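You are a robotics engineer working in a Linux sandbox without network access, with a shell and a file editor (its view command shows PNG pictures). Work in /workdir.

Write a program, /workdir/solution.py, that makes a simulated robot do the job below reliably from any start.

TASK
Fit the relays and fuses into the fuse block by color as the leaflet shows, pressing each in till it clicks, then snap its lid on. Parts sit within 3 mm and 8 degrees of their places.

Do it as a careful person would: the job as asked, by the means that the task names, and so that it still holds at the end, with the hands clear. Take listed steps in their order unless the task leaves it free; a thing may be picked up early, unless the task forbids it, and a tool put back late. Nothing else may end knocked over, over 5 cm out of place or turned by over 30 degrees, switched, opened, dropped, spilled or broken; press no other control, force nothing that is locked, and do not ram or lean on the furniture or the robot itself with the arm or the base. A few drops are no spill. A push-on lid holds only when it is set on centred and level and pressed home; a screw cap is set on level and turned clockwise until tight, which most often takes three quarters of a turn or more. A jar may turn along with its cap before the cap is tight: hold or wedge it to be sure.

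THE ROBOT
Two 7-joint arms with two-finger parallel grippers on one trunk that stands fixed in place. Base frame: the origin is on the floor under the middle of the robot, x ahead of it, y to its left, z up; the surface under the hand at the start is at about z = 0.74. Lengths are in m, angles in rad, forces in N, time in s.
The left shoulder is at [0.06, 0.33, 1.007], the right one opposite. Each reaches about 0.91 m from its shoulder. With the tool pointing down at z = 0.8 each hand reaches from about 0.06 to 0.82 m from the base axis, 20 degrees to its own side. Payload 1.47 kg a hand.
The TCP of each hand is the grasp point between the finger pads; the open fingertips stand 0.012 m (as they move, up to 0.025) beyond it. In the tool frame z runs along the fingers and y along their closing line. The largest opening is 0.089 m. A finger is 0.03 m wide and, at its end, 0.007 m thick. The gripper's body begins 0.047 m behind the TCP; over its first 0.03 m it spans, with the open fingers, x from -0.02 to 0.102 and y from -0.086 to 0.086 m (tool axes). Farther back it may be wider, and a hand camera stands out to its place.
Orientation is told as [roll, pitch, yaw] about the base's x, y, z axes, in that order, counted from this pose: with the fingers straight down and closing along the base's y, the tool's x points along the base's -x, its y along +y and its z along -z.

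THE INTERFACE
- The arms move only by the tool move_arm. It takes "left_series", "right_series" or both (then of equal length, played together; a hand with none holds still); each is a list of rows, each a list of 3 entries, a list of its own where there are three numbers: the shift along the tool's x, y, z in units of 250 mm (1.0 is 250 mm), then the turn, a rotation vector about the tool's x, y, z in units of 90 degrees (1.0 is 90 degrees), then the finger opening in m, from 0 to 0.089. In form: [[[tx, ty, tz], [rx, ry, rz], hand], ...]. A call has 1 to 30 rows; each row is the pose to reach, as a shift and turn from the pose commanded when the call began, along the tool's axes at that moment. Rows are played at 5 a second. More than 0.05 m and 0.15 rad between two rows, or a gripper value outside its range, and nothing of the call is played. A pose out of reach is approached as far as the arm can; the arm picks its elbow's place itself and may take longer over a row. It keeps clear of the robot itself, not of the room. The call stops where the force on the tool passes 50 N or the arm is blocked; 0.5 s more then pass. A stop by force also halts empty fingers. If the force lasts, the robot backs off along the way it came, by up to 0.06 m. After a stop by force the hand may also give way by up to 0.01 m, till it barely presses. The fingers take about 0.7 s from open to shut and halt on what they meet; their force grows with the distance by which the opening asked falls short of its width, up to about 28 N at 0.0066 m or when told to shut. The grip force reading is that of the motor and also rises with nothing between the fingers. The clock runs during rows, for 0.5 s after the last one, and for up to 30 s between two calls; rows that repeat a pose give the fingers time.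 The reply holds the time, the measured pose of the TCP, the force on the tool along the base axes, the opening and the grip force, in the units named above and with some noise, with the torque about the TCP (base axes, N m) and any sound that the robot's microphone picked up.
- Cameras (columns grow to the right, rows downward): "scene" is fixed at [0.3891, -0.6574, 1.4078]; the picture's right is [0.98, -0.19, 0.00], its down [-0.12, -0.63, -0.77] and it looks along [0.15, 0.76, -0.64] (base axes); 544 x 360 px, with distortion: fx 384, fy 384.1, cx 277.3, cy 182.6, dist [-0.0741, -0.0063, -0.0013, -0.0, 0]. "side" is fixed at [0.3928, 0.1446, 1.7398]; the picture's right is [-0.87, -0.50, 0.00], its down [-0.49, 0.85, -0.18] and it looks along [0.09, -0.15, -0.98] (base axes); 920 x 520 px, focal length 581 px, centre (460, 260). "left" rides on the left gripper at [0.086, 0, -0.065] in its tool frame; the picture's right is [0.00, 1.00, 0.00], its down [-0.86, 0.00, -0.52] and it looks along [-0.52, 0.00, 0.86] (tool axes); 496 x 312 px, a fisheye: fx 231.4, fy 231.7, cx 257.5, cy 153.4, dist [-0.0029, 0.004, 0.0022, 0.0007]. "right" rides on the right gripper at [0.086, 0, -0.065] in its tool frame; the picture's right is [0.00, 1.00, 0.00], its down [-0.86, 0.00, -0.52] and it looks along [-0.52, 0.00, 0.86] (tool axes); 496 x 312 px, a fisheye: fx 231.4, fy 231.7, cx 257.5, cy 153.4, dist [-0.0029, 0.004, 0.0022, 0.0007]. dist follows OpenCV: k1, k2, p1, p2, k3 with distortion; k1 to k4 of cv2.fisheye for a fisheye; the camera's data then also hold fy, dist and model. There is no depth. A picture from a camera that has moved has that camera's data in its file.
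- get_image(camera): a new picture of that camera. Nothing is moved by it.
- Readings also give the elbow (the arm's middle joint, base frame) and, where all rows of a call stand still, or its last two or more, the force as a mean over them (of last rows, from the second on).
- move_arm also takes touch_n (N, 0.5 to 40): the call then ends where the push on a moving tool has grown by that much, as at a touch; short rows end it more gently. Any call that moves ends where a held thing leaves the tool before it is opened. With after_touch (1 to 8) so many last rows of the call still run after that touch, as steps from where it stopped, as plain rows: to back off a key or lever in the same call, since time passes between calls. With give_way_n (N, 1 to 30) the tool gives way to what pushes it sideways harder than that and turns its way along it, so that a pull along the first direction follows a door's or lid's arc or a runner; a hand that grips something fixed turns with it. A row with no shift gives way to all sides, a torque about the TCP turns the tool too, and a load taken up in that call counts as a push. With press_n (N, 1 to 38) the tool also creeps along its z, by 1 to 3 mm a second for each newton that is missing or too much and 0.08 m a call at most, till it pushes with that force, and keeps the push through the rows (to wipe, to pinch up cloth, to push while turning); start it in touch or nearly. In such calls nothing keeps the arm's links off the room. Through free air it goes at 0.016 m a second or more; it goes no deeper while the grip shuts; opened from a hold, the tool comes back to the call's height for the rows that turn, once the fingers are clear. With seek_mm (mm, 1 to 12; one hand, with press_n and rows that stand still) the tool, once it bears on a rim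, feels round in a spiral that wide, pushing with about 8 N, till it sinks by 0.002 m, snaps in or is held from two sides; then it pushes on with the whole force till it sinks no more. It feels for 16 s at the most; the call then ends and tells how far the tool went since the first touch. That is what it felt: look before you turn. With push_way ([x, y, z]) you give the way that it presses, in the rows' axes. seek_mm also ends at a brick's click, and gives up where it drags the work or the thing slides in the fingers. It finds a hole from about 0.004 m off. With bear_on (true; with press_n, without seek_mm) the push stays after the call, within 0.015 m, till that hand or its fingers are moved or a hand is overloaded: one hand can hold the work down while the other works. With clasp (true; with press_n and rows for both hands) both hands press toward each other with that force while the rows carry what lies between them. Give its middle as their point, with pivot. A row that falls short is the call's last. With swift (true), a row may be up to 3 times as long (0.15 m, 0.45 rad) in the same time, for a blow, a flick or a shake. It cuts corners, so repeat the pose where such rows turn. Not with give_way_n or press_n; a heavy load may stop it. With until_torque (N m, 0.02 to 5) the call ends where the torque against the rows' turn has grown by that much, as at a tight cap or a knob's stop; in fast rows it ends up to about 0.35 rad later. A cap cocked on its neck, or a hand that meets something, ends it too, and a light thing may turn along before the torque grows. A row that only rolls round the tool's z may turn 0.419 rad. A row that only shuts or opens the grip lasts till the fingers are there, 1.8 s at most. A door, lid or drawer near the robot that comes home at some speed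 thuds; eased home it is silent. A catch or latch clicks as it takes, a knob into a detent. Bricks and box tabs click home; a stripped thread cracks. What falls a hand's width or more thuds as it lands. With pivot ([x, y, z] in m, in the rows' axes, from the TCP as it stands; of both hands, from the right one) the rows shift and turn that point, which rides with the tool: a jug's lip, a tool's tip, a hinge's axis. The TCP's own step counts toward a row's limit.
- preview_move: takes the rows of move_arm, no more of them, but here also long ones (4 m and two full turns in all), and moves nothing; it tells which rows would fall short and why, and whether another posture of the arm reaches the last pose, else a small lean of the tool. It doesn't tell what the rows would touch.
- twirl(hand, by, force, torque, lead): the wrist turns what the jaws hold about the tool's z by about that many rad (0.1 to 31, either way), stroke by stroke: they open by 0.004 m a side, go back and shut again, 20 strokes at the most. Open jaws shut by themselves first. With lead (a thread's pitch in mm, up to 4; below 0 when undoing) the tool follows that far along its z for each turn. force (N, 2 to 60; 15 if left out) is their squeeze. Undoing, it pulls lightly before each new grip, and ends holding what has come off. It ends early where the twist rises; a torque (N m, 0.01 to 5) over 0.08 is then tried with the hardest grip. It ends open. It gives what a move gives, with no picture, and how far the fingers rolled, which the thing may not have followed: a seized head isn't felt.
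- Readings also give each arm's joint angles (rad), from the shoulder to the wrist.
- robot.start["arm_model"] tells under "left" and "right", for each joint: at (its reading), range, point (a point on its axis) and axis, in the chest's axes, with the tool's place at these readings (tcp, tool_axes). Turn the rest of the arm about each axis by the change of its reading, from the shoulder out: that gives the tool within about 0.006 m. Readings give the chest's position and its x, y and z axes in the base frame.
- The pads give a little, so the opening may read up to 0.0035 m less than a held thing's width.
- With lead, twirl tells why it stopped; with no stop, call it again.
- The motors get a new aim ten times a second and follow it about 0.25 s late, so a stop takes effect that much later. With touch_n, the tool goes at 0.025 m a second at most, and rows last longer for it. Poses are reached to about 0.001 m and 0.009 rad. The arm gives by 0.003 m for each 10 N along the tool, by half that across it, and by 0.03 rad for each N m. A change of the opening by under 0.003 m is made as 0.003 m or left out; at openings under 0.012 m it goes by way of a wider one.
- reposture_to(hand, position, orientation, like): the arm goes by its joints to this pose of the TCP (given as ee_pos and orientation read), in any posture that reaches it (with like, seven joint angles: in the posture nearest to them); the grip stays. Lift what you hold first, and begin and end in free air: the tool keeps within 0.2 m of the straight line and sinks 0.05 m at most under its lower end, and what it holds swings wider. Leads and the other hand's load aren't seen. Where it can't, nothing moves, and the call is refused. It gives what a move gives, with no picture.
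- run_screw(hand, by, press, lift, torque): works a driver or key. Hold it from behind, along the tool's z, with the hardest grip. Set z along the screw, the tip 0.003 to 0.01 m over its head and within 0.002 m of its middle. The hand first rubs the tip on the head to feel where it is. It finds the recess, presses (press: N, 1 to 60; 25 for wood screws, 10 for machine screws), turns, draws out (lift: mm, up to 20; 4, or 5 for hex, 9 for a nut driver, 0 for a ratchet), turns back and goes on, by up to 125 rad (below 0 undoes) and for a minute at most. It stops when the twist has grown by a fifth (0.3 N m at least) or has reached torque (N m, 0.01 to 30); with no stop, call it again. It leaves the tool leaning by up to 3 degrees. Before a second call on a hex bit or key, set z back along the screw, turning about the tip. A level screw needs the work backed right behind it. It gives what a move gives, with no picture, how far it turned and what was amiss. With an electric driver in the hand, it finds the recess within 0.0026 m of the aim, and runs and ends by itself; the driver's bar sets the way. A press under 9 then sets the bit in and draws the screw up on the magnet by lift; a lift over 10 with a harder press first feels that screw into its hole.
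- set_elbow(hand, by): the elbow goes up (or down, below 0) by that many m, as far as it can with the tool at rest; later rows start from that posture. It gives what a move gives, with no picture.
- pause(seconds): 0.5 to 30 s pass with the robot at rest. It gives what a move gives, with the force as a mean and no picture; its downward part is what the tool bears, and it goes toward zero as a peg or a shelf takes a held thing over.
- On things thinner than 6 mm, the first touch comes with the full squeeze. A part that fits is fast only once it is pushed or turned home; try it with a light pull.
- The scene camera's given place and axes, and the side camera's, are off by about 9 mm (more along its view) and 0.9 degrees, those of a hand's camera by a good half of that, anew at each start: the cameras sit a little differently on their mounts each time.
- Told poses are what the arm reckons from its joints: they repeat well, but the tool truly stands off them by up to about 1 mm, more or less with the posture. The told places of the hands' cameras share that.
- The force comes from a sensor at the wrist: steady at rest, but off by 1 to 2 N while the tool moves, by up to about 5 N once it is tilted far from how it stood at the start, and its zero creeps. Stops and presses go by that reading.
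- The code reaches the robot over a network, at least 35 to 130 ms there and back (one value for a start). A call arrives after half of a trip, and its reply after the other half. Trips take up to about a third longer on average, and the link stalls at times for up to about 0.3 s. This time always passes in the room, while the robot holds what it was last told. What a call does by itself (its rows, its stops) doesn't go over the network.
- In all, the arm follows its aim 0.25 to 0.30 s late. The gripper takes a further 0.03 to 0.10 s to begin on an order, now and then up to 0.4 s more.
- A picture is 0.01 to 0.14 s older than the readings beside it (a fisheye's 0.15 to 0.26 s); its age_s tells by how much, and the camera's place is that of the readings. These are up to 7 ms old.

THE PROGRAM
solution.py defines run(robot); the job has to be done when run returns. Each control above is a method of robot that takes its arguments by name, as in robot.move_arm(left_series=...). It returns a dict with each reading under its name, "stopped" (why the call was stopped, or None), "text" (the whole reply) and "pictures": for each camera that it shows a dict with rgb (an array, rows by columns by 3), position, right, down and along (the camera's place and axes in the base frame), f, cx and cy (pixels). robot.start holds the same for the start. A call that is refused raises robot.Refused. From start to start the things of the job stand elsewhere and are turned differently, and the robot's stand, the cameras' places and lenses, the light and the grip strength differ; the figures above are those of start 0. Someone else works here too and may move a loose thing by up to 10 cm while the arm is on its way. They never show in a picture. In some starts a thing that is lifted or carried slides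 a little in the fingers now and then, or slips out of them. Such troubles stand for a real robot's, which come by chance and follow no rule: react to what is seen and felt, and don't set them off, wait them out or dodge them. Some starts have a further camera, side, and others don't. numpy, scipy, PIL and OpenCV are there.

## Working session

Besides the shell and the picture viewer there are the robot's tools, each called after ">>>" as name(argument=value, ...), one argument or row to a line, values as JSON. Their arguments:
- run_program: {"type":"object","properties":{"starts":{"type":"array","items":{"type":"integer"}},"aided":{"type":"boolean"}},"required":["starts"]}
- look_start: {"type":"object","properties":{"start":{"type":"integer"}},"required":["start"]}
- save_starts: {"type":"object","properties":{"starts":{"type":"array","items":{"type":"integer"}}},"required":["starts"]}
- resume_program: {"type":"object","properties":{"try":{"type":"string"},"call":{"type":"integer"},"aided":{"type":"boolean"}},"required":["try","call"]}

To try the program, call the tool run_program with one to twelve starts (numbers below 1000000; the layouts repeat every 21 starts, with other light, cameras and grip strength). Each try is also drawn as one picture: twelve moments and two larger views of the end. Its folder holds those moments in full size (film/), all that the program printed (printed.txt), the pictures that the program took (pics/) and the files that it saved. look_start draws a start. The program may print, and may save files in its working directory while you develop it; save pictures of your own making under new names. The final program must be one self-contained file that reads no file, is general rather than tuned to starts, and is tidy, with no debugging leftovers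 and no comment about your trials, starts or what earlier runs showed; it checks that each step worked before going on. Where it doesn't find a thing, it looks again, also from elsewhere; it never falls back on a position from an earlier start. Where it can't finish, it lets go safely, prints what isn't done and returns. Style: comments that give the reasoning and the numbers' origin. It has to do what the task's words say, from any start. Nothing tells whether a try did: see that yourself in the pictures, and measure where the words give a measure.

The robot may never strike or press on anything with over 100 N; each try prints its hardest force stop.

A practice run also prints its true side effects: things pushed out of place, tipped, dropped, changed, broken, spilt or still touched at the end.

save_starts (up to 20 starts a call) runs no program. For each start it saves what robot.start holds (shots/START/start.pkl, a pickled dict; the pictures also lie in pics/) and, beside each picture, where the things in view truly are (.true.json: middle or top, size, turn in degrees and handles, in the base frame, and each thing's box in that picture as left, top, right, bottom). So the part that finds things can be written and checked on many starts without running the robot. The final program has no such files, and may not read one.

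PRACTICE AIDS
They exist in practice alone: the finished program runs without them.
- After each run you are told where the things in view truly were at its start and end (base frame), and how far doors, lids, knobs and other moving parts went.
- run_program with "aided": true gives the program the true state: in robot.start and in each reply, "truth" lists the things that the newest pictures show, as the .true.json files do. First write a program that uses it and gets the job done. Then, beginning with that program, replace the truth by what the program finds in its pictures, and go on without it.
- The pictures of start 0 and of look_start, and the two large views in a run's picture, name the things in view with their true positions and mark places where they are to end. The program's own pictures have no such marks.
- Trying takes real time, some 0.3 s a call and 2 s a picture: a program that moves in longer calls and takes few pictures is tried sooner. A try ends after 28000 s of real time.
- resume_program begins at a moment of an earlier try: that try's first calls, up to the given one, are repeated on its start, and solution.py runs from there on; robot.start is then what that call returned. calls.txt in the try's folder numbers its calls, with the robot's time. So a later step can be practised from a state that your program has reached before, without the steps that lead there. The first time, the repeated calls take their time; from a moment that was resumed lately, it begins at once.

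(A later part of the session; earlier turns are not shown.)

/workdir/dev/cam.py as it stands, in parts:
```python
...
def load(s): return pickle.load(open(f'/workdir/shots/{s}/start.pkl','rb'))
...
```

```bash
cd /workdir; sed -n 290,312p src/g_search.py; cat src/i_grasps.py
```

```text
    def obstacles(self, but=None):
        """Everything on the table that a hand must keep off."""
        return (placed(self.block, BLOCK_BOXES[3:]) + [b for b, _ in self.supports(but)[1:]] + self.cards() + self.clutter
                + [part.boxes[0] for part in self.seated_parts()]
                + [b for part in self.parts if part is not but for b in part.boxes])

    def sights(self, views, but=None):
        known = self.known(but)
        Sight.map.cache_clear()     # the earlier sights are done with
        return [Sight(view, known) for view in views]

    def missing(self):
        """The kinds of the parts that are neither seated nor known to lie somewhere."""
        kinds = [socket[0] for socket in SOCKETS if socket not in self.seated]
        for part in self.parts:
            kinds.remove(part.kind)
        return kinds

    def complete(self):
        return self.lid is not None and not self.missing()

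    def find_lid(self, views):
        self.lid = None


# ---------------------------------------------------------------- choosing a grasp

def clearance(poses, boxes, obstacles):
    """The least gap between boxes that ride with each pose and the obstacles, up to 30 mm."""
    room = np.full(len(poses), 0.03)
    for b in placed(poses, boxes) if len(poses) else ():
        points = corners(b).reshape(-1, 3)
        swept = (pose((points.min(0) + points.max(0)) / 2), np.ptp(points, axis=0) / 2)
        near = [o for o, gap in zip(obstacles, gaps([swept], obstacles)[0]) if gap < 0.03]
        if near:
            room = np.minimum(room, gaps([b], near).min((1, 2)))
    return room


def lowest(poses, boxes):
    return np.min([corners(b)[..., 2].min(-1) for b in placed(poses, boxes)], 0)


def under_pads(holds, points, width, margin=0.0):
    seen = apply(inv(holds), points)
    return (np.abs(seen[..., 0]) < 15 * MM - margin) & (seen[..., 2] < fingertip(width) - margin)


class Grasps:
    """The grasps that close along one axis of a thing, from above and at one tilt about that axis.

    holds: tool poses in the thing's frame, for all offsets along the fingers' width and all depths;
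    area: what the pads cover of its body, in square mm; room: the least gap on the way in, to the
    thing itself or to an obstacle, with the jaws open by play on either side.
    """

    def __init__(self, thing, axis, tilt, camera, floor, obstacles):
        (B, half), body = thing.shape.hull if axis == 2 else thing.shape.body, thing.shape.body
        self.axis, self.tilt, self.width = axis, tilt, 2 * half[axis]
        up = thing.pose[2, :3] * (np.arange(3) != axis)
        y = camera * np.eye(3)[axis]
        z = turn(tilt * y) @ (-np.sign(up) * (np.arange(3) == np.abs(up).argmax()))
        R = np.stack([np.cross(y, z), y, z], 1)
        start = -(np.abs(z) @ half) - fingertip(self.width)
        holds = pose(B[:3, 3], R) @ pose([(u, 0, start + depth) for u in np.arange(-24, 24.1, 1.5) * MM
                                          for depth in np.r_[5:10, 11:26:2] * MM])
        spots = np.stack(np.meshgrid(*[np.linspace(-0.97, 0.97, 30)] * 2), -1).reshape(-1, 2)
        face = np.insert(spots, axis, 0, axis=1) * body[1] + body[0][:3, 3]
        area = under_pads(holds, face, self.width).mean(1) * 4 * body[1].prod() / body[1][axis] / MM ** 2
        if axis == 2:       # end to end, one pad bears on the blades alone
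            area *= under_pads(holds, np.array([T[:3, 3] for T, _ in thing.shape.blades]), self.width, 2 * MM).mean(1)
        sound = (area > 35) & (lowest(thing.pose @ holds, finger_boxes(self.width)) > floor + 1.5 * MM)
        self.holds, self.area = holds[sound], area[sound]
        self.room, self.play = np.full(sound.sum(), -1.0), np.zeros(sound.sum())
        for play in np.array([7, 5, 3.5, 2.5, 1.5]) * MM:
            room = np.minimum(clearance(thing.pose @ self.holds, hand_boxes(self.width + 2 * play), obstacles), play)
            self.room, self.play = np.maximum(room, self.room), np.where(room > self.room, play, self.play)

    @classmethod
    def all(cls, thing, floor, obstacles, axes=(0, 1, 2)):
        return [cls(thing, axis, tilt, camera, floor, obstacles)
                for axis in axes if abs(thing.pose[2, axis]) < 0.5
                for tilt in np.radians([0, 15, -15, 30, -30, 45, -45]) for camera in (1, -1)]

    def worth(self):
        """Room counts most, up to the 4 mm that cover the errors of eye and arm."""
        return (np.minimum(self.room / MM, 4) + 0.1 * self.room / MM + np.sqrt(self.area) / 10
                - 1.5 * abs(self.tilt) - 0.7 * (self.axis == 2) - 100 * (self.room < 0.5 * MM))

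    def best(self, thing, hand, use, worth):
        k = worth.argmax()
        return Plan(thing, self.holds[k], hand, use, worth[k], self.room[k], min(OPEN, self.width + 2 * self.play[k]))

    def leaves_head(self, shape):
        """For a hand-over: square on, camera over the blades, and 13.5 mm of the head left free."""
        covered = self.holds[:, 2, 3] + 15 * MM
        return (self.holds[:, 2, 0] < -0.99) & (covered < shape.size[2] - 13.5 * MM) & (self.area > 45)

    def on_head(self, shape):
        """For pushing home: along the part, well centred, and with the tips clear of the collar."""
        tips = apply(self.holds, np.array([[x, 0, fingertip(self.width)] for x in (-15 * MM, 0, 15 * MM)]))
        return ((self.holds[:, 2, 2] < -0.95) & (np.abs(tips[:, 1, :2]).max(1) < 2 * MM)
                & (tips[..., 2].min(1) > 9.5 * MM) & (tips[:, 1, 2] < shape.size[2] - 8 * MM))


class Plan:
    """One hold by one hand, and what it is for: to 'fit', 'pass' on, 'move' or 'drag' the thing."""

    def __init__(self, thing, hold, hand, use, worth, room, opening=0.0, shift=None):
        self.thing, self.hold, self.hand, self.use, self.worth = thing, hold, hand, use, worth
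        self.room, self.opening, self.shift = room, opening, shift

    @property
    def tool(self):
        return self.thing.pose @ self.hold


def best_of(plans):
    """Whatever rules a plan out takes 100 off its worth."""
    return max((plan for plan in plans if plan and plan.worth > -50), key=lambda plan: plan.worth, default=None)


def backed(T, ceiling):
    """The tool drawn back along its axis till the fingertips are clear of all that stands under the ceiling."""
    rise = np.maximum(ceiling + 0.01 - lowest(T, finger_boxes(0.03)), 0.02)
    return T @ pose(np.multiply.outer(rise / T[..., 2, 2], EZ))


def reaches(hand, T, ceiling):
    return in_reach(hand, T, 0.008) & in_reach(hand, backed(T, ceiling), 0.008)


def strain(hand, T):
    """What counts against a pose: a stretched arm, and a roll near the wrist's stop, where the elbow has to swing out."""
    return 2 * stretch(hand, T) + 1.5 * (np.abs(posture(hand, T)[..., 6] - np.radians(170)) > np.radians(160))


def shunned(hand, poses, failures):
    """What failed before is put back behind other ways of taking the thing."""
    return sum(2.0 * ((np.linalg.norm(poses[:, :3, 3] - T[:3, 3], axis=1) < 0.012)
                      & (np.abs(poses[:, :3, :3] - T[:3, :3]).max((1, 2)) < 0.2))
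               for tried, T in failures if tried == hand)


def plan_part(table, part, home, failures):
    """The best grasp of a part that is to go to the pose home, or, with none, just out of the way."""
    plans, shape, standing = [], part.shape, abs(part.pose[2, 2]) > 0.7
    for grasps in Grasps.all(part, table.height, table.obstacles(part)):
        tools = part.pose @ grasps.holds
        for hand in HANDS if len(tools) else ():
            worth = (grasps.worth() - 100 * ~reaches(hand, tools, table.ceiling) - shunned(hand, tools, failures)
                     - strain(hand, tools))
            # A standing part that can't go straight in is laid down, which takes a tilted grasp.
            uses = {"move": worth + 3 * abs(grasps.tilt) * standing - 1.5 * standing}
            if home is not None and standing:
                fits = [reaches(hand, home @ pose(R=yawed(a)) @ grasps.holds, table.ceiling) for a in (0, np.pi)]
                uses["fit"] = worth + 3 - 100 * ~(grasps.on_head(shape) & (fits[0] | fits[1]))
            elif home is not None and reaches(OTHER[hand], home @ pose(0.04 * EZ, DOWN), table.ceiling):
                uses["pass"] = worth + 2.7 - 100 * ~grasps.leaves_head(shape)
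            plans += [grasps.best(part, hand, use, value) for use, value in uses.items()]
    return best_of(plans)


def plan_drag(table, part, failures):
    """For a part that the fingers can't get round: they press on its top, shut, and slide it clear."""
    obstacles, (B, half) = table.obstacles(part), part.boxes[0]
    shifts = np.array([length * yawed(angle)[:, 0] for length in (0.02, 0.035, 0.05)
                       for angle in np.radians(np.arange(0, 360, 15))])
    steps = np.linspace(0, 1, 8)[:, None, None] * shifts
    room = gaps(placed(pose(steps), part.boxes), obstacles).min(2)
    # On its way the part may come no nearer to anything that it all but touches.
    free = (room >= np.minimum(room[0], 2 * MM) - 0.3 * MM).all((0, 2))
    free &= gaps(placed(pose(1.5 * shifts), part.boxes[:1]), [table.board])[:, 0, 0] < 8 * MM
    gain = np.minimum(room[-1].min(1), 0.016) - room[0].min() - 0.1 * np.linalg.norm(shifts, axis=1)
    k = np.abs(B[2, :3]).argmax()
    top = B[:3, 3] + np.sign(B[2, k]) * half[k] * B[:3, k]
    plans = []
    for n, hand in itertools.product([n for n in np.argsort(-gain) if free[n] and gain[n] > 0][:8], HANDS):
        out = unit(np.cross(top - SHOULDER[hand], EZ))
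        for lean in (0, 0.2, 0.35):
            tools = pose(top, [pointing(yaw, lean * out) for yaw in np.radians(np.arange(0, 360, 15))])
            tools = tools @ pose(-fingertip(0) * EZ)
            path = np.array([moved(tools, step) for step in steps[::2, n]] + [moved(tools, shifts[n])])
            clear = clearance(path.reshape(-1, 4, 4), hand_boxes(0), obstacles).reshape(len(path), -1).min(0)
            worth = (np.minimum(clear / MM, 4) / 4 + gain[n] / 0.01 - 2 * lean - 1 - 100 * (clear < 1 * MM)
                     - 100 * ~reaches(hand, path, table.ceiling).all(0) - shunned(hand, tools, failures)
                     - 0.1 * np.abs(posture(hand, tools)[:, 6] - np.pi))
            plans.append(Plan(part, inv(part.pose) @ tools[worth.argmax()], hand, "drag", worth.max(),
                              room=clear[worth.argmax()], shift=shifts[n]))
    return best_of(plans)


def lid_home(block, lid):
    """The lid's pose on the block, the way round that it lies."""
    return block @ pose(-LID_OVERLAP * EZ, yawed(np.pi * (block[:3, 0] @ lid[:3, 0] < 0)))


def plan_lid(table, failures):
    """The best grasp over the middle of the lid's handle, by a hand that also reaches the block with it."""
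    lid, plans = Part("lid", table.lid), []
    for grasps in Grasps.all(lid, table.height, table.obstacles("lid") + lid.boxes[:1]):
        tools, homes = lid.pose @ grasps.holds, lid_home(table.block, lid.pose) @ grasps.holds
        off_centre = np.linalg.norm((grasps.holds @ pose(0.018 * EZ))[:, :2, 3], axis=1)
        for hand in HANDS if len(tools) else ():
            reached = np.all([in_reach(hand, moved(T, rise * EZ), 0.008) for T in (tools, homes)
                              for rise in (0, 0.08)], 0) & reaches(hand, tools, table.ceiling)
            worth = (grasps.worth() - 100 * ~reached - shunned(hand, tools, failures) - 200 * off_centre
                     - strain(hand, tools) - 0.1 * np.abs(posture(hand, tools)[:, 6] - np.pi))
            plans.append(grasps.best(lid, hand, "fit", worth))
    return best_of(plans)
```

```bash
cd /workdir; cat src/j_handling.py
```

```text
# ---------------------------------------------------------------- handling a part

TOUCH = 4.0     # N: above the 1 to 2 N by which the sensor is off while the tool moves
QUARTER = pose(R=yawed(np.pi / 2))


class Handler(Scene):
    """Takes parts up, passes them from hand to hand and puts them down."""

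    def __init__(self, robot):
        super().__init__(robot)
        self.held = {hand: None for hand in HANDS}      # a Part with its pose in the tool's frame
        self.failures = []      # (hand, tool pose) of the holds that came to nothing
        self.astray = None      # the point about which something has to be looked for

    def lost(self, why, point):
        self.astray = point
        return Trouble(why)

    def hold(self, hand, part):
        if any(thing is not None and thing.shape is LID for thing in (part, self.held[hand])):
            self.table.headroom = LID_HEADROOM if part is None else HEADROOM
        self.held[hand], self.arms.load[hand] = part, [] if part is None else part.boxes

    def width(self, hand):
        part = self.held[hand]
        return 2 * np.abs(part.pose[1, :3]) @ part.shape.hull[1]

    def gripping(self, hand):
        """The pads give, so the opening reads up to 3.5 mm less than the width of what they hold."""
        return -4 * MM < self.arms.gap(hand) - self.width(hand) < 2.5 * MM

    def check_grip(self, hand):
        if self.arms.gap(hand) < 3 * MM:
            self.hold(hand, None)
            raise self.lost(f"it slipped out of the {hand} hand", self.arms.tool(hand)[:3, 3])
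        if not self.gripping(hand):
            raise Trouble(f"it sits askew in the {hand} hand")

    @contextlib.contextmanager
    def watching(self, hand):
        """A move ends where the held thing leaves the fingers; they then need a moment to shut."""
        try:
            yield
        finally:
            if self.arms.reading["stopped"]:
                self.arms.rest(hand, 3)
            self.check_grip(hand)

    def carry(self, hand, T):
        with self.watching(hand):
            self.go(hand, T)

    def feel_to(self, hand, T):
        """Goes straight to T but stops at a touch. Returns how far short of it that was."""
        if not self.arms.straight(hand, T, touch_n=TOUCH):
            self.arms.settle(hand, T)
        return apart(self.arms.tool(hand), T)[0]

    def rise(self, hand):
        """Straight up till hand and load are above all else."""
        T = self.arms.tool(hand)
        gain = self.ceiling + 0.01 - lowest(T, self.arms.boxes(hand))
        if gain > 2 * MM:
            self.arms.straight(hand, moved(T, gain * EZ))

    def let_go(self, hand, play):
        """Opens a little and draws the fingers back along their length."""
        self.arms.jaws(hand, max(self.arms.gap(hand), self.width(hand)) + 2 * play)
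        self.hold(hand, None)
        self.arms.straight(hand, backed(self.arms.tool(hand), self.ceiling))

    def hover(self, plan):
        self.park(OTHER[plan.hand])
        self.arms.opening[plan.hand] = plan.opening
        self.go(plan.hand, backed(plan.tool, self.ceiling))
        return self.picture(plan.hand)

    def approach(self, plan):
        """Goes over a part for a last look at it and its neighbours: someone may have moved them.
        A lamp's glare can wash a part out from there, so one that seems gone gets a look from elsewhere."""
        part, table, views = plan.thing, self.table, [self.hover(plan)]
        near = [other for other in table.parts if other is not part and table.shown(views, other.centre)
                and np.linalg.norm(other.centre - part.centre) < 0.05]
        doubtful = [other for other in [part] + near if not table.confirm(other, views)]
        for other in doubtful:
            if not table.confirm(other, self.vantage(plan.hand, other.centre, views)):
                table.parts.remove(other)
                raise self.lost(f"the {other.kind} one is not where it was", other.centre)
        if doubtful:
            self.go(plan.hand, backed(plan.tool, self.ceiling))
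        table.parts.remove(part)

    def line_up(self, plan):
        """Brings the hand exactly onto the line of its way in. The plan counts as failed till it has worked."""
        self.failures.append((plan.hand, plan.tool))
        self.astray = plan.thing.centre
        self.arms.settle(plan.hand, backed(plan.tool, self.ceiling))

    def take(self, plan):
        hand, arms = plan.hand, self.arms
        self.line_up(plan)
        short = self.feel_to(hand, plan.tool)
        debug("   take", hand, plan.use, "short %.1f" % (short * 1e3), arms.force(hand))
        if short > 2.5 * MM:
            arms.straight(hand, backed(plan.tool, self.ceiling))
            raise Trouble("the fingers met something on their way down")
        if short > 0.6 * MM:
            arms.nudge(hand, -1 * MM * plan.tool[:3, 2])
        self.hold(hand, squared(plan.thing.at(inv(arms.tool(hand)) @ plan.thing.pose)))
        arms.jaws(hand, 0)
        debug("   gap %.1f of %.1f" % (arms.gap(hand) * 1e3, self.width(hand) * 1e3), arms.force(hand))
        if not self.gripping(hand):
            self.let_go(hand, 3 * MM)
            raise Trouble("the fingers got no proper hold")
        with self.watching(hand):
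            self.rise(hand)
        self.failures.pop()
        self.astray = None

    def drag(self, plan):
        hand, arms = plan.hand, self.arms
        self.line_up(plan)
        arms.rest(hand)
        zero = arms.force(hand)
        short = self.feel_to(hand, plan.tool @ pose(4 * MM * EZ))
        debug("   drag", hand, "short %.1f" % (short * 1e3), plan.shift.round(3))
        if short < 8 * MM:
            shares = np.r_[0, 0, np.linspace(0, 1, 12), 1]
            arms.press(hand, 5.0, moved(arms.tool(hand), shares[:, None] * plan.shift))
            arms.relax(hand, zero)
        arms.straight(hand, backed(arms.tool(hand), self.ceiling))
        self.find_again(plan.thing.kind, plan.thing.centre + plan.shift, hand)

    def find_again(self, kind, point, hand):
        """Sees how a part has come to rest: from where the hand is, else from two sides."""
        if not (self.table.refit(kind, point, [self.picture(hand)]) or self.table.refit(kind, point, self.study(point))):
            raise self.lost("it did not stay where it was put", point)
        self.astray = None

    def measure(self, hand, views):
        """Refits the held thing to both cameras' views."""
        part, known = self.held[hand], self.table.known()
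        for h in HANDS:
            boxes = placed(self.arms.tool(h), hand_boxes(self.arms.gap(h)))
            known += [(b, "dark") for b in boxes[:6]] + [(b, "room") for b in boxes[6:]]
        score, seen = fit_held([Sight(view, known) for view in views], part, self.arms.tool(hand))
        debug("   measure", hand, "%.2f" % score, np.round((seen.pose - part.pose)[:3, 3] * 1e3, 1), "%.1f deg" % np.degrees(apart(seen.pose, part.pose)[1]))
        if score > 0.12:        # a black relay between black fingers scores from 0.13 up
            self.hold(hand, seen)

    def inspect(self, hand):
        """Shows the held part to both cameras."""
        self.park(OTHER[hand])
        self.carry(hand, self.meeting(hand))
        own = self.picture(hand)
        self.go(OTHER[hand], self.meeting(OTHER[hand]) @ pose(-0.07 * EZ))
        self.measure(hand, [own, self.picture(OTHER[hand])])

    def inspect_lid(self, hand):
        """The hand's own camera sees the lid's long sides, and the other one is sent to see its end."""
        other, views = OTHER[hand], [self.picture(hand)]
        ends = apply(self.arms.tool(hand) @ self.held[hand].pose, corners(LID_BODY)[[1, 3]] * (0, 1, 1))
        for _ in range(2):
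            views += self.vantage(other, ends[np.argmax(SIDE[other] * ends[:, 1])], views[1:])
        self.park(other)
        self.check_grip(hand)
        self.measure(hand, views)

    def meeting(self, taker):
        """Where the taker holds a part at a hand-over: in front of the block, with both hands leaning
        45 degrees towards each other and 15 degrees back, which keeps the wrists off their stops."""
        R = turn(0.26 * EY) @ pointing(np.pi, -SIDE[taker] * np.pi / 4 * EX)
        return pose([self.block[0, 3] - 0.18, 0.015 * SIDE[taker], self.height + 0.145], R)

    def head_hold(self, giver):
        """The taker's pose in the part's frame: crosswise to the giver's fingers, and as deep on
        the head as leaves 2.5 mm between the hands; that has to be 7 mm at least."""
        part = self.held[giver]
        y = SIDE[giver] * np.round(part.pose[2, :3]) * (1, 1, 0)
        width = np.abs(y) @ part.shape.size
        giving = placed(inv(part.pose), hand_boxes(self.width(giver) + 4 * MM))
        for depth in np.arange(14, 6.9, -0.5) * MM if abs(y).sum() == 1 else ():
            hold = pose((part.shape.size[2] - depth + fingertip(width)) * EZ, np.stack([np.cross(y, -EZ), y, -EZ], 1))
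            if min(clearance(hold[None], hand_boxes(width + play), giving)[0] for play in (0, 14 * MM)) > 2.5 * MM:
                return hold
        raise Trouble("too little of its head is free for the other hand")

    def pass_on(self, giver):
        """Hands the part over, so that the other hand has it by the head."""
        taker, arms = OTHER[giver], self.arms
        hold = self.head_hold(giver)
        self.carry(giver, self.meeting(taker) @ inv(self.held[giver].pose @ hold))
        own = self.picture(giver)
        arms.opening[taker] = np.abs(hold[:3, 1]) @ self.held[giver].shape.size + 14 * MM
        self.go(taker, self.meeting(taker) @ pose(-0.06 * EZ))
        self.check_grip(giver)
        self.measure(giver, [own, self.picture(taker)])
        part = self.held[giver].at(arms.tool(giver) @ self.held[giver].pose)
        T = part.pose @ self.head_hold(giver)
        arms.straight(taker, T @ pose(-0.03 * EZ))
        short = self.feel_to(taker, T)
        debug("   taker short %.1f" % (short * 1e3), "at %.1f" % (1e3 * (inv(part.pose) @ T)[2, 3]), arms.force(taker))
        if short > 2 * MM:
            self.part_hands(taker)
            raise Trouble("the hands met")
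        self.hold(taker, squared(part.at(inv(arms.tool(taker)) @ part.pose)))
        arms.jaws(taker, 0)
        debug("   gap %.1f of %.1f" % (arms.gap(taker) * 1e3, self.width(taker) * 1e3), arms.force(taker), arms.force(giver))
        if not self.gripping(taker):
            self.part_hands(taker)
            raise Trouble("the other hand got no proper hold")
        self.part_hands(giver)
        self.check_grip(taker)
        self.measure(taker, [self.picture(giver), self.picture(taker)])

    def part_hands(self, hand):
        """One hand leaves the part to the other."""
        if self.held[hand] is not None:
            self.arms.jaws(hand, self.width(hand) + 10 * MM)
            self.hold(hand, None)
        self.arms.straight(hand, self.arms.tool(hand) @ pose(-0.07 * EZ))

    def laid(self, hand):
        """The tool's axes with which the held part lies flat, or so nearly that it falls flat,
        turning the tool about its closing line as little as will do."""
        part = self.held[hand]
        options = []
        for angle in np.radians(np.arange(-60, 61, 1.0)):
            R = pointing(0) @ turn(angle * EY)
            up = np.abs((R @ part.pose[:3, :3])[2])
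            body, fingers = lowest(pose(R=R), part.boxes), lowest(pose(R=R), self.arms.boxes(hand)[:11])
            off_flat = np.arccos(min(1, max(up[1], up[0] - 0.02 * (part.shape is not BIG_RELAY))))
            options.append((off_flat + 0.1 * abs(angle) + 100 * max(0, body + 0.5 * MM - fingers), angle))
        return pointing(0) @ turn(min(options)[1] * EY)

    def free_spots(self):
        """Points on bare table that both hands reach with ease, the roomiest first."""
        table = self.table
        taken = ~table.top | footprint(table.obstacles(), table.grid)
        room = cv2.distanceTransform(np.pad(~taken, 1).astype(np.uint8), cv2.DIST_L2, 5)[1:-1, 1:-1] * CELL
        points, room = table.grid[::5, ::5].reshape(-1, 3), room[::5, ::5].ravel()
        worth = np.minimum(room, 0.075) - 0.1 * np.linalg.norm(points[:, :2] - (0.4, 0), axis=1)
        for hand in HANDS:
            worth -= ~in_reach(hand, pose(points + 0.03 * EZ, DOWN), 0.05) | (points[:, 0] < 0.3)
        return points[np.argsort(-worth)[:8]]

    def put_down(self, hand):
        """Lays the held part on a free spot and finds out how it came to rest."""
        part, R, arms = self.held[hand], self.laid(hand), self.arms
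        self.park(OTHER[hand])
        now = arms.posture(hand)
        for spot in self.free_spots():
            tools = pose(spot, yawed(np.radians(np.arange(0, 360, 15))) @ R)
            tools[:, :3, 3] += spot - apply(tools, part.centre[None])[:, 0]
            tools[:, 2, 3] += self.height - lowest(tools, part.boxes)
            q = posture(hand, tools)
            cost = np.abs(q[:, 6] - now[6]) + np.abs(q[:, 6] - np.pi) + 3 * np.linalg.norm(q[:, 3:6] - now[3:6], axis=1)
            good = reaches(hand, tools, self.ceiling) & (stretch(hand, backed(tools, self.ceiling)) > 0.25) & (
                clearance(tools, hand_boxes(self.width(hand) + 14 * MM), self.table.obstacles()) > 0.01)
            if good.any():
                break
        else:
            raise Trouble("there is no room to put it down")
        T = tools[np.where(good, cost, np.inf).argmin()]
        self.go(hand, moved(T, (self.table.headroom + 0.012) * EZ))
        self.set_down(hand, T)
        point = (arms.tool(hand) @ part.pose @ part.shape.body[0])[:3, 3]
        self.let_go(hand, 7 * MM)
        self.find_again(part.kind, point, hand)

    def set_down(self, hand, T):
        """Lowers the load towards the pose T till it stands. If something else is in the way, it is lifted again."""
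        arms = self.arms
        arms.rest(hand)
        zero = arms.force(hand)
        arms.straight(hand, moved(T, 0.012 * EZ), touch_n=TOUCH)
        if arms.tool(hand)[2, 3] > T[2, 3] + 0.015 and arms.gap(hand) > 3 * MM:
            self.table.clutter.append((pose(T[:3, 3]), np.array([0.04, 0.04, 0.03])))
            self.rise(hand)
            raise self.lost("something lies where it was to be put down", T[:3, 3])
        arms.straight(hand, moved(T, -5 * MM * EZ), step=2 * MM, touch_n=3.0)
        arms.rest(hand)
        debug("   down %.1f" % (1e3 * (arms.tool(hand)[2, 3] - T[2, 3])), arms.force(hand) - zero)
        arms.relax(hand, zero)

    def abandon(self, hand):
        """Lowers the load where it is till it rests on something, and lets go of it."""
        T = self.arms.tool(hand)
        self.arms.rest(hand)
        zero, drop = self.arms.force(hand), lowest(T, self.arms.boxes(hand)) - self.height
        self.arms.straight(hand, moved(T, -drop * EZ), step=4 * MM, touch_n=3.0)
        self.arms.relax(hand, zero)
        self.astray = self.arms.tool(hand)[:3, 3]
        self.let_go(hand, 5 * MM)


def fit_held(sights, part, tool):
    """How a held thing sits in the tool's frame. Returns (score, thing).

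    It is mostly within 2 mm of how it was taken. It may also have slid and turned between the pads,
    and a big relay, being square, may have lain a quarter turn from how it seemed to.
    """
    outline, spread = OUTLINES[part.shape], np.array([2.5 * MM, 0.7 * MM, 2.5 * MM, 0, 0.12, 0])

    def fit(T, handicap=0.0):
        for blur, size in ((2.0, 1.0), (1.0, 0.3)):
            score, T = outline.refine(sights, part.stuff, T, tool[:3, :3], size * spread, blur, 0.008 * size ** 2)
        return score - handicap, T

    pads, shifts = pose(0.018 * EZ), np.arange(-24, 25, 3) * MM
    slides = tool @ stepped(pads, [(x, 0, z, 0, angle, 0) for x in shifts for z in shifts
                                   for angle in np.radians(np.arange(-36, 37, 12))]) @ inv(pads) @ part.pose
    scores = outline.score(sights, part.stuff, slides, 2.0)
    score, T = max(fit(tool @ part.pose), fit(slides[scores.argmax()], 0.08), key=lambda f: f[0])
    if part.shape is BIG_RELAY:
        score, T = max((score, T), fit(T @ QUARTER, 0.02), key=lambda f: f[0])
    return score, squared(part.at(inv(tool) @ T))


def squared(part):
    """A held part as the pads force it to be: centred between them, with a face flat on each."""
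    R = part.pose[:3, :3]
    normal = R[:, np.abs(R[1]).argmax()]
    normal = normal * np.sign(normal[1])
    middle = part.shape.hull[0]
    centre = (part.pose @ middle)[:3, 3] * (1, 0, 1)
    return part.at(pose(centre, turn(np.cross(normal, EY)) @ R) @ inv(middle))
```

```bash
cd /workdir; cat src/k_job.py; cat dev/replay.py dev/hooks.py dev/resume.py dev/logwrap.py dev/build.sh
```

```text
# ---------------------------------------------------------------- the job

PATIENCE = 6000     # s: four times what the job takes


def rocking(T, tilt, twist):
    """Poses that twist T to and fro about the upright while its lean goes round twice."""
    phase = np.linspace(0, 2 * np.pi, 11)[1:]
    lean = tilt * np.sin(phase / 2)
    turns = np.stack([lean * np.sin(2 * phase), lean * np.cos(2 * phase), twist * np.sin(phase)], 1)
    return pose(T[:3, 3], turn(turns) @ T[:3, :3])


class Job(Handler):
    """Fills the sockets in the leaflet's order and closes the block."""

    attempts_to_put_down = 0

    def push_home(self, hand, home, entry, tilt, twist):
        """Presses the load down towards the tool pose home till it clicks; returns whether it did.

        Giving way sideways lets the lead-in centre it. If it stays more than entry over home it stands
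        on the rim, and the hand feels round for the hole. A slight tilt or twist makes it catch on the
        collar, so it is rocked as the push grows; 32 N keep the jolt at the end well under 100 N.
        """
        arms = self.arms

        def press(force, poses, **options):
            arms.press(hand, force, poses, **options)
            debug("      press", force, *options, np.round((arms.tool(hand) - home)[:3, 3] * 1e3, 1), arms.force(hand), (arms.reading["stopped"] or "")[24:80])
            return arms.tool(hand)[2, 3] - home[2, 3]

        arms.rest(hand)
        zero, pivot = arms.force(hand), self.held[hand].pose[:3, 3].tolist()
        arms.sounds.clear()
        for force in (9, 15):
            left = press(force, [arms.tool(hand)] * 7, give_way_n=1.5)
        if left > entry and not arms.clicked():
            arms.relax(hand, zero)
            left = press(15, [arms.tool(hand)] * 3, seek_mm=5)
        for force in (19, 23, 27, 30, 32):
            if not arms.clicked() and abs(left) < 7.5 * MM:
                left = press(force, rocking(arms.tool(hand), tilt, twist), pivot=pivot)
            if not arms.clicked() and abs(left) < 7.5 * MM and force > 20:
                left = press(force, [arms.tool(hand)] * 7, give_way_n=1.5)
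        arms.relax(hand, zero)
        return arms.clicked()

    def tamp(self, hand, top):
        """Presses with shut fingers on what stands at or over a point, harder and harder, till it clicks.
        Returns whether it did, and how far over the point the fingers ended."""
        arms = self.arms
        arms.jaws(hand, 0)
        T = pose(top, arms.tool(hand)[:3, :3]) @ pose(-fingertip(0) * EZ)
        arms.straight(hand, moved(T, 0.025 * EZ))
        arms.rest(hand)
        zero = arms.force(hand)
        arms.sounds.clear()
        touched = self.feel_to(hand, moved(T, -5 * MM * EZ)) > 1.5 * MM
        for force in (12, 18, 24, 28, 32):
            if touched and not arms.clicked():
                arms.press(hand, force, [arms.tool(hand)] * 7, give_way_n=2.0)
                debug("      tamp", force, np.round((arms.tool(hand) - T)[:3, 3] * 1e3, 1), arms.force(hand))
        arms.relax(hand, zero)
        left = arms.tool(hand)[2, 3] - T[2, 3]
        arms.straight(hand, moved(T, 0.05 * EZ))
        return arms.clicked(), left

    def aim(self, hand, socket):
        """The tool's pose that has the held part in its seat, the handier way round."""
        tools = self.blocks[hand] @ seat(socket) @ pose(R=yawed(np.array([0, np.pi]))) @ inv(self.held[hand].pose)
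        cost = np.abs(posture(hand, tools)[:, 6] - np.pi) + 10 * ~in_reach(hand, moved(tools, 0.05 * EZ), 0.004)
        return tools[cost.argmin()]

    def by_head(self, hand):
        """Whether the hold still does for pushing: along the part, with the tips clear of the collar."""
        part = self.held[hand]
        tips = apply(inv(part.pose), np.array([[x, 0, fingertip(self.width(hand))] for x in (-15 * MM, 0, 15 * MM)]))
        return (part.pose[2, 2] < -0.9 and np.abs(tips[1, :2]).max() < 8 * MM
                and tips[:, 2].min() > 6.5 * MM and tips[1, 2] < part.shape.size[2] - 4 * MM)

    def enter(self, hand, home, height, entry, tilt, twist):
        """Lowers the load from over the tool pose home and pushes it there; height is where it first
        may touch. Returns whether it clicked, and whether it is at least in its place."""
        self.carry(hand, moved(home, 0.05 * EZ))
        with self.watching(hand):
            if self.feel_to(hand, moved(home, (height + 4 * MM) * EZ)) > 3 * MM:
                return False, False
        clicked = self.push_home(hand, home, entry, tilt, twist)
        return clicked, clicked or abs(self.arms.tool(hand)[2, 3] - home[2, 3]) < 6 * MM

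    def insert(self, hand, socket):
        """Seats the part that the hand holds by its head. If the blades don't find their slots,
        it is looked at again, and a big relay is also tried a quarter turn round."""
        seated, shape = self.blocks[hand] @ seat(socket), self.held[hand].shape
        for attempt in range(3):
            if attempt:
                self.inspect(hand)
            if attempt == 2 and shape is BIG_RELAY:
                self.hold(hand, self.held[hand].at(self.held[hand].pose @ QUARTER))
            if not self.by_head(hand):
                raise Trouble("it has slid in the fingers")
            self.park(OTHER[hand])
            clicked, placed_in = self.enter(hand, self.aim(hand, socket), BLADE, 7.5 * MM, 0.025, 0.04)
            if placed_in:
                break
            self.rise(hand)
            self.arms.rest(hand, 3)
            if self.arms.gap(hand) < 3 * MM:        # its blades held it back in the socket
                break
            self.check_grip(hand)
        else:
            raise Trouble("it does not go into its socket")
        self.let_go(hand, 3.5 * MM)
        if not (clicked and self.arms.clicked()):   # let go of, a part that has jammed in the hold can right itself
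            clicked, left = self.tamp(hand, seated[:3, 3] + shape.size[2] * EZ)
            if not clicked and left < -2.5 * MM:
                raise self.lost("it did not stay in its socket", seated[:3, 3])
            if not clicked:
                self.table.add(Part(socket[0], moved(seated, left * EZ), 0.2))
                raise Trouble("it did not click")
        self.table.seated.append(socket)

    def locate(self, known):
        """Makes sure of a thing's place, and of whatever has gone astray."""
        table, point = self.table, self.astray
        self.astray = None
        if point is not None or not known():
            self.search(lambda: known() and (point is None or table.complete()), point)
        if not known():
            raise Trouble("it is nowhere to be seen")

    def choose(self, kind, home):
        """What to do next for a part of this kind: take it, or first get it or a neighbour clear."""
        table = self.table
        parts = [part for part in table.parts if part.kind == kind]
        plan = best_of(plan_part(table, part, home, self.failures) for part in parts)
        if plan is None or plan.room < 2 * MM or plan.worth < 1:
            plan = best_of([plan] + [plan_drag(table, part, self.failures) for part in parts])
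        return plan or best_of(plan_part(table, other, None, self.failures) for other in table.parts
                               if other.kind != kind and gaps(other.boxes, parts[0].boxes).min() < 0.02)

    def fit(self, socket):
        kind, table = socket[0], self.table
        for _ in range(8):
            self.locate(lambda: any(part.kind == kind for part in table.parts))
            plan = self.choose(kind, self.block @ seat(socket))
            if plan is None:
                raise Trouble("the fingers can't get at it")
            part, hand = plan.thing, plan.hand
            debug(kind, plan.use, hand, "room %.1f worth %.1f" % (plan.room * 1e3, plan.worth), "t", self.arms.reading["t"])
            if not part.studied and (plan.room < 3 * MM or part.score < 0.5 or abs(part.pose[2, :3]).max() < 0.99):
                table.parts.remove(part)
                (table.refit(part.kind, part.centre, self.study(part.centre)) or part).studied = True
                continue
            self.approach(plan)
            if plan.use == "drag":
                self.drag(plan)
                continue
            self.take(plan)
            if plan.use == "fit":
                return self.insert(hand, socket)
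            if plan.use == "pass":
                self.pass_on(hand)
                return self.insert(OTHER[hand], socket)
            self.put_down(hand)
        raise Trouble("it could not be got into a hand by its head")

    def take_lid(self):
        table = self.table
        self.locate(lambda: table.lid is not None)
        plan = plan_lid(table, self.failures)
        if plan is None:
            raise Trouble("the fingers can't get at its handle")
        debug("lid", plan.hand, "room %.1f worth %.1f" % (plan.room * 1e3, plan.worth), plan.hold[2].round(3).tolist())
        if not table.confirm_lid([self.hover(plan)]):
            table.lid = None
            raise self.lost("it is not where it was", plan.thing.centre)
        plan.thing.pose, table.lid = table.lid, None
        self.take(plan)
        return plan.hand

    def close(self):
        """Sets the lid on and presses it home. Its rim has to find the block's edge all round, so it is
        measured in the hand first. If it does not snap, it is left on the block, to be taken anew."""
        hand = next((h for h in HANDS if self.held[h] is not None), None) or self.take_lid()

        def home():
            held = self.held[hand].pose
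            return lid_home(self.blocks[hand], self.arms.tool(hand) @ held) @ inv(held)

        for _ in range(2):
            self.carry(hand, moved(home(), 0.05 * EZ))
            self.inspect_lid(hand)
            if self.enter(hand, home(), LID_OVERLAP, 2.8 * MM, 0.01, 0.015)[0]:
                self.let_go(hand, 5 * MM)
                if not self.arms.clicked():
                    raise self.lost("it came off again", self.block[:3, 3])
                return
            with self.watching(hand):
                self.rise(hand)
        self.abandon(hand)
        raise Trouble("it did not snap on")

    def recover(self):
        """Gets both hands clear, and empty of parts; in the last resort just where they are."""
        for hand in HANDS:
            if self.held[hand] is not None and self.arms.gap(hand) < 3 * MM:
                self.hold(hand, None)
                self.astray = self.arms.tool(hand)[:3, 3]
            self.rise(hand)
        for hand in HANDS:
            if self.held[hand] is not None and self.held[hand].kind != "lid":
                self.attempts_to_put_down += 1
                (self.put_down if self.attempts_to_put_down < 3 else self.abandon)(hand)
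        self.attempts_to_put_down = 0

    def persist(self, name, step, tries):
        """Tries a step till it works; returns whether it did."""
        for _ in range(tries):
            if self.arms.reading["t"] > PATIENCE:
                break
            try:
                self.recover()
                step()
                return True
            except (Trouble, ValueError, IndexError, cv2.error) as trouble:     # a fit can also break down
                print(f"{name}: {trouble}")
                debug("TROUBLE", name, trouble, "" if isinstance(trouble, Trouble) else "CRASH " + __import__("traceback").format_exc())
        return False

    def assemble(self):
        """Does what it can, and returns what is left undone.

        A part that defeats it gets another turn after the others, which may have been in its way.
        The lid goes on only over a full block.
        """
        def empty():
            return [socket for socket in SOCKETS if socket not in self.table.seated]

        for tries in (6, 3):
            for socket in empty():
                self.persist(f"{socket[0]} part", lambda: self.fit(socket), tries)
        if not empty() and self.persist("lid", self.close, 5):
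            return []
        return [f"the {socket[0]} part is not fitted" for socket in empty()] + ["the lid is not on"]

    def withdraw(self):
        """Ends with both hands empty and well clear of the work."""
        for hand in sorted(HANDS, key=lambda h: self.held[h] is not None):
            with contextlib.suppress(Trouble):
                if self.held[hand] is not None:
                    self.abandon(hand)
                self.rise(hand)
                self.park(hand)


def run(robot):
    job = Job(robot)
    undone = job.assemble() if job.persist("looking round", job.survey, 3) else ["nothing is fitted"]
    job.withdraw()
    print("Not done: " + "; ".join(undone) if undone else "All parts are fitted and the lid is snapped on.")
    debug("RESULT", undone, job.arms.reading["t"])
from lib import *
import pickle as _pickle, types
_h=open('/workdir/dev/hooks.py').read()
exec(_h[_h.index('def _state'):_h.index('def _truth')])
class Run:
    def __init__(s,name):
        s.name=name; s.dir=sorted(glob.glob(f'/workdir/runs/{name}*'))[0]
        s.L=pickle.load(open(s.dir+'/log.pkl','rb')); s.N=pickle.load(open(s.dir+'/notes.pkl','rb'))
        s.start=s.dec(s.L[0][2])
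    def dec(s,r):
        return dict(r,pictures={c:dict(p,rgb=cv2.imdecode(p['rgb'],1)) for c,p in r['pictures'].items()})
    def reading(s,c):
        while s.L[c][0]=='get_image' or not isinstance(s.L[c][2],dict): c-=1
        return s.L[c][2]
    def job(s,c,tag=None):
        i,t,b=[n for n in s.N if n[0]<=c and tag in(None,n[1])][-1]; d=pickle.loads(b)
        j=Job(types.SimpleNamespace(start=s.start,Refused=Exception)); _restore(j,d['state']); j.arms.reading=s.reading(c); j.hand=d['hand']; return j
    def shots(s,a,b): return [c for c in range(a,b+1) if s.L[c][0]=='get_image']
    def view(s,j,c):
        h=s.L[c][1]['camera']; return View(j.eyes[h],s.dec(s.L[c][2])['pictures'][h],s.reading(c)[h+'_finger_gap'])
    def truth(s,c,kind,near):
        tr=[t for t in s.L[c][2].get('truth',[]) if kind in t['name'].split()]
        return min(tr,key=lambda t:np.linalg.norm(t['centre']-near)) if tr else None
def draw(view,boxes,colour=(0,255,0),im=None,k=2):
    if im is None: im=cv2.resize(bgr(view.rgb),None,fx=k,fy=k,interpolation=cv2.INTER_CUBIC)
    for b in boxes:
        P=corners(b)
        for i in range(8):
            for j in range(i):
                if bin(i^j).count('1')==1:
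                    px=(view.project(np.linspace(P[i],P[j],8))+.5)*k-.5
                    cv2.polylines(im,[np.round(px*4).astype(np.int32)],False,colour,1,cv2.LINE_AA,2)
    return im
def sheet(ims,cols,out='/tmp/m.png'):
    ims=list(ims)
    while len(ims)%cols: ims.append(0*ims[0])
    cv2.imwrite(out,np.vstack([np.hstack(ims[i:i+cols]) for i in range(0,len(ims),cols)]))


debug = print
import pickle as _pickle
def _state(job):
    t = job.table
    P = lambda p: p and (p.kind, p.pose, p.score, p.slotted, p.studied)
    return dict(errors={h: e.error for h, e in job.eyes.items()}, woods={h: e.wood for h, e in job.eyes.items()}, block=job.block, blocks=job.blocks,
                table={k: getattr(t, k) for k in ('lid', 'leaflet', 'strips', 'seated', 'clutter', 'board', 'headroom')}, top=np.packbits(t.top), bare=np.packbits(t.bare), parts=[P(p) for p in t.parts],
                held={h: P(p) for h, p in job.held.items()}, opening=job.arms.opening, failures=job.failures, astray=job.astray)
def _restore(job, s):
    def P(a):
        if a is None: return None
        p = Part(*a[:4]); p.studied = a[4]; return p
    for h in HANDS: job.eyes[h].error, job.eyes[h].wood = s['errors'][h], s['woods'][h]; job.held[h] = P(s['held'][h]); job.arms.load[h] = job.held[h].boxes if job.held[h] else []
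    job.block, job.blocks, job.failures, job.astray = s['block'], s['blocks'], s['failures'], s['astray']
    job.arms.opening = dict(s['opening'])
    t = job.table = Table(job.block); t.__dict__.update(s['table']); t.parts = [P(p) for p in s['parts']]
    t.top = np.unpackbits(s['top'])[:t.top.size].reshape(t.top.shape) > 0
    if 'bare' in s: t.bare = np.unpackbits(s['bare'])[:t.top.size].reshape(t.top.shape) > 0
def _truth(job, hand, tag):
    part = job.held[hand]
    if part is None or not getattr(job, '_truth', None): return
    tool = job.arms.tool(hand); T = tool @ part.pose
    c = (T @ (pose(0.0275 * EZ) if part.kind == 'lid' else part.shape.hull[0]))[:3, 3]
    tr = [t for t in job._truth if part.kind in t['name'].split() and np.linalg.norm(t['centre'] - c) < .04]
    if tr: print('      ~truth', tag, 'err(tool)', ((c - tr[0]['centre']) @ tool[:3, :3] * 1e3).round(1), 'tilt %.0f vs %s' % (np.degrees(np.arccos(np.clip(T[2, 2], -1, 1))), tr[0]['tilt']), 'yaw', tr[0]['yaw'])
def _wrap(name, before=None, after=None):
    plain = getattr(Job, name)
    def f(job, *a, **k):
        if before: before(job, *a)
        r = plain(job, *a, **k)
        if after: after(job, *a)
        return r
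    setattr(Job, name, f)
def _note(tag):
    return lambda job, *a: job.robot.note(tag, state=_state(job), hand=a[0] if a and isinstance(a[0], str) else None)
def _pic(job, hand):
    job._truth = job.robot.log[-1][2].get('truth')
_wrap('picture', after=_pic)
for _n in ('fit', 'close', 'insert', 'recover'):
    _wrap(_n, before=lambda job, *a, _n=_n: job.table is not None and _note(_n)(job, *a))
def _m0(job, hand, *a): _note('measure')(job, hand); _truth(job, hand, 'before')
_wrap('measure', before=_m0, after=lambda job, hand, *a: _truth(job, hand, 'after '))
def _p0(job, hand, *a):
    job.picture(hand); _truth(job, hand, 'at socket'); _note('push')(job, hand)
_wrap('push_home', before=_p0)
"""resume.py RUN CALL [body file]: builds a solution that goes on from the state noted at or before CALL"""
import sys,pickle,glob,base64,zlib,os
d=glob.glob('/workdir/runs/'+sys.argv[1])[0]
N=pickle.load(open(d+'/notes.pkl','rb'))
if len(sys.argv)<3:
    print([(i,t) for i,t,_ in N]); sys.exit()
i,tag,blob=[n for n in N if n[0]<=int(sys.argv[2])][-1]; print('state of call',i,tag)
body=open(sys.argv[3]).read() if len(sys.argv)>3 else 'def go_on(job): finish(job)\n'
open('/tmp/resume.py','w').write('''
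import base64 as _b, zlib as _z
def finish(job): u=job.assemble(); job.withdraw(); print('RESULT',u)
_BLOB=%r
%s
def run(robot):
    robot.start = dict(robot.start, pictures={h: robot.get_image(camera=h)["pictures"][h] for h in HANDS})
    job = Job(robot); _restore(job, _pickle.loads(_z.decompress(_b.b64decode(_BLOB)))['state']); go_on(job)
'''%(base64.b64encode(zlib.compress(blob)).decode(),body))
os.system('/workdir/dev/build.sh /tmp/resume.py')


import pickle as _pickle, time as _time, sys as _sys, io as _io, traceback as _tb
class _Logged:
    """Development only: records every call for replay."""
    def __init__(s, robot):
        s._r, s.start, s.Refused, s.log = robot, robot.start, robot.Refused, []
        s.log.append(('start', {}, s._pack(robot.start)))
    def _pack(s, r):
        r = dict(r)
        if 'pictures' in r:
            r['pictures'] = {c: dict(p, rgb=cv2.imencode('.png', p['rgb'])[1]) for c, p in r['pictures'].items()}
        return r
    def __getattr__(s, name):
        def call(**kw):
            try:
                r = getattr(s._r, name)(**kw)
            except s.Refused as e:
                s.log.append((name, kw, 'refused: %s' % e)); raise
            s.log.append((name, kw, s._pack(r)))
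            return r
        return call
    def note(s, tag, **data):
        s.notes.append((len(s.log) - 1, tag, _pickle.dumps(data)))
_plain_run = run
def run(robot):
    r = _Logged(robot); r.notes = []
    out, real = open('debug.txt', 'w'), _sys.stdout
    class Tee:
        fresh = True
        def write(s, text):
            if s.fresh and text: out.write('%4d ' % (len(r.log) - 1))
            s.fresh = text.endswith('\n'); out.write(text)
        def flush(s): pass
    _sys.stdout = Tee()
    try:
        _plain_run(r)
    except Exception:
        print('CRASH', _tb.format_exc())
    finally:
        _sys.stdout = real; out.close()
        _pickle.dump(r.log, open('log.pkl', 'wb')); _pickle.dump(r.notes, open('notes.pkl', 'wb'))
        lines = [l[:110] for l in open('debug.txt').read().splitlines() if 'TROUBLE' in l or 'CRASH' in l or 'RESULT' in l]
        print('\n'.join(lines[:3] + lines[3:][-2:]))
#!/bin/bash
# build.sh [extra files]: the layers, the hooks, the extras, then the recorder
cd /workdir; cat src/[a-z]_*.py dev/hooks.py "$@" dev/logwrap.py > solution.py; python -c "import ast;ast.parse(open('solution.py').read())"; python -m pyflakes solution.py 2>/dev/null | head
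```

```bash
cd /workdir; ls runs/032_start47 runs/032_start47/pics | head -30; sed -n 920,935p runs/032_start47/calls.txt | cut -c1-260; awk '$1>=860 && $1<=940' runs/032_start47/debug.txt | cut -c1-200; ls runs/032_start47/pics | awk -F_ '$1>=915 && $1<=940'
```

```text
runs/032_start47:
calls.txt
debug.txt
film
film.png
log.pkl
notes.pkl
pics
printed.txt
solution.py

runs/032_start47/pics:
000_left.json
000_left.png
000_right.json
000_right.png
000_scene.json
000_scene.png
000_side.json
000_side.png
009_left.json
009_left.png
012_left.json
012_left.png
017_left.json
017_left.png
021_left.json
021_left.png
025_left.json
025_left.png
920 1669.2 s move_arm
921 1670.1 s move_arm
922 1670.2 s get_image
923 1673.3 s move_arm
924 1674.2 s move_arm
925 1674.3 s get_image
926 1676.5 s move_arm
927 1677.4 s move_arm
928 1677.5 s get_image
929 1681.1 s move_arm
930 1687.5 s move_arm
931 1691.4 s move_arm
932 1696.2 s move_arm
933 1697.9 s move_arm
934 1698.0 s get_image
935 1699.3 s move_arm
 889    confirm lid 0.74 [ 0.2 -0.3]
 889    confirm green 1.39 1.40 [-1.1  0.1]
 889    confirm teal 1.19 1.19 [ 0.3 -0.3]
 889    confirm red 1.08 1.00 [-0.2 -0.1]
 889    confirm blue 1.07 1.49 [ 0.1 -0.7]
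 889    confirm yellow 1.03 1.28 [0.3 0.3]
 889    confirm brown 1.02 1.10 [-0.2 -0.1]
 889    confirm purple 1.00 1.14 [-0.1  0.3]
 889    confirm black 0.78 0.57 [-0.9 -0. ]
 889    confirm black 0.51 0.37 [-0.6  0.2]
 897    refit grey ('0.24', array([ 4.9, -4.3,  5. ]), array([0., 1., 0.]), 'grey')
 904    refit grey ('0.18', array([-10.2,  -2.1,   0. ]), array([0., 0., 1.]), 'grey')
 912    refit grey ('0.46', array([ 0.6, -0.2,  2.4]), array([0.29, 0.74, 0.61]), 'grey')
 918    refit grey ('0.17', array([-2.6,  0.1,  0. ]), array([0., 0., 1.]), 'grey')
 925    refit grey ('0.12', array([  4.3, -13.9,   0. ]), array([0., 1., 0.]), 'grey')
 929 black part: the right hand was stopped on its way: stopped in row 12 (right hand): the force on the tool passed its limit at 51 N (the readings are from after the stop); the commanded pose is now
 929 TROUBLE black part the right hand was stopped on its way: stopped in row 12 (right hand): the force on the tool passed its limit at 51 N (the readings are from after the stop); the commanded pose
 929 black pass right room 7.0 worth 8.6 t 1681.1
 934    confirm black 0.51 0.55 [ 1.3 -0.3]
 939    take right pass short 0.2 [-1.  -0.6  1.5]
 940    gap 28.5 of 28.0 [-1.1 -0.7  1.8]
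917_left.json
917_left.png
920_left.json
920_left.png
923_left.json
923_left.png
927_right.json
927_right.png
931_right.json
931_right.png
934_right.json
934_right.png
938_right.json
938_right.png
```

```bash
cd /workdir; cat runs/032_start47/printed.txt | head; python - <<'E'
import json,glob,cv2,numpy as np
ims=[]
for n in ['923_left','927_right','931_right','934_right','938_right','945_right']:
    f=glob.glob(f'runs/032_start47/pics/{n}.json')
    if not f: continue
    d=json.load(open(f[0])); print(n,np.round(d['position'],3),np.round(d['along'],2),d.get('t'))
    ims.append(cv2.imread(f[0].replace('.json','.png')))
while len(ims)%3: ims.append(ims[0]*0)
cv2.imwrite('/tmp/m.png',np.vstack([np.hstack(ims[i:i+3]) for i in range(0,len(ims),3)]))
E
sed -n 905,945p runs/032_start47/calls.txt | grep -n image
```

```text
 118 TROUBLE grey part it slipped out of the right hand 
 223 TROUBLE grey part it is nowhere to be seen 
 317 TROUBLE grey part it is nowhere to be seen 
2448 TROUBLE black part it is nowhere to be seen 
2500 RESULT ['the black part is not fitted', 'the lid is not on'] 4349.3
923_left [ 0.558 -0.154  0.987] [ 0.39  0.35 -0.85] None
927_right [ 0.765 -0.302  0.998] [-0.38  0.35 -0.86] None
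931_right [ 0.486 -0.304  0.997] [-0.37  0.36 -0.86] None
934_right [0.436 0.022 0.997] [-0.38 -0.36 -0.85] None
938_right [ 0.363 -0.168  0.998] [ 0.32 -0.4  -0.86] None
945_right [0.572 0.023 0.998] [ 0.32 -0.41 -0.85] None
4:908 1649.0 s get_image
8:912 1654.3 s get_image
11:915 1658.8 s get_image
14:918 1662.9 s get_image
18:922 1670.2 s get_image
21:925 1674.3 s get_image
24:928 1677.5 s get_image
30:934 1698.0 s get_image
41:945 1717.8 s get_image
```

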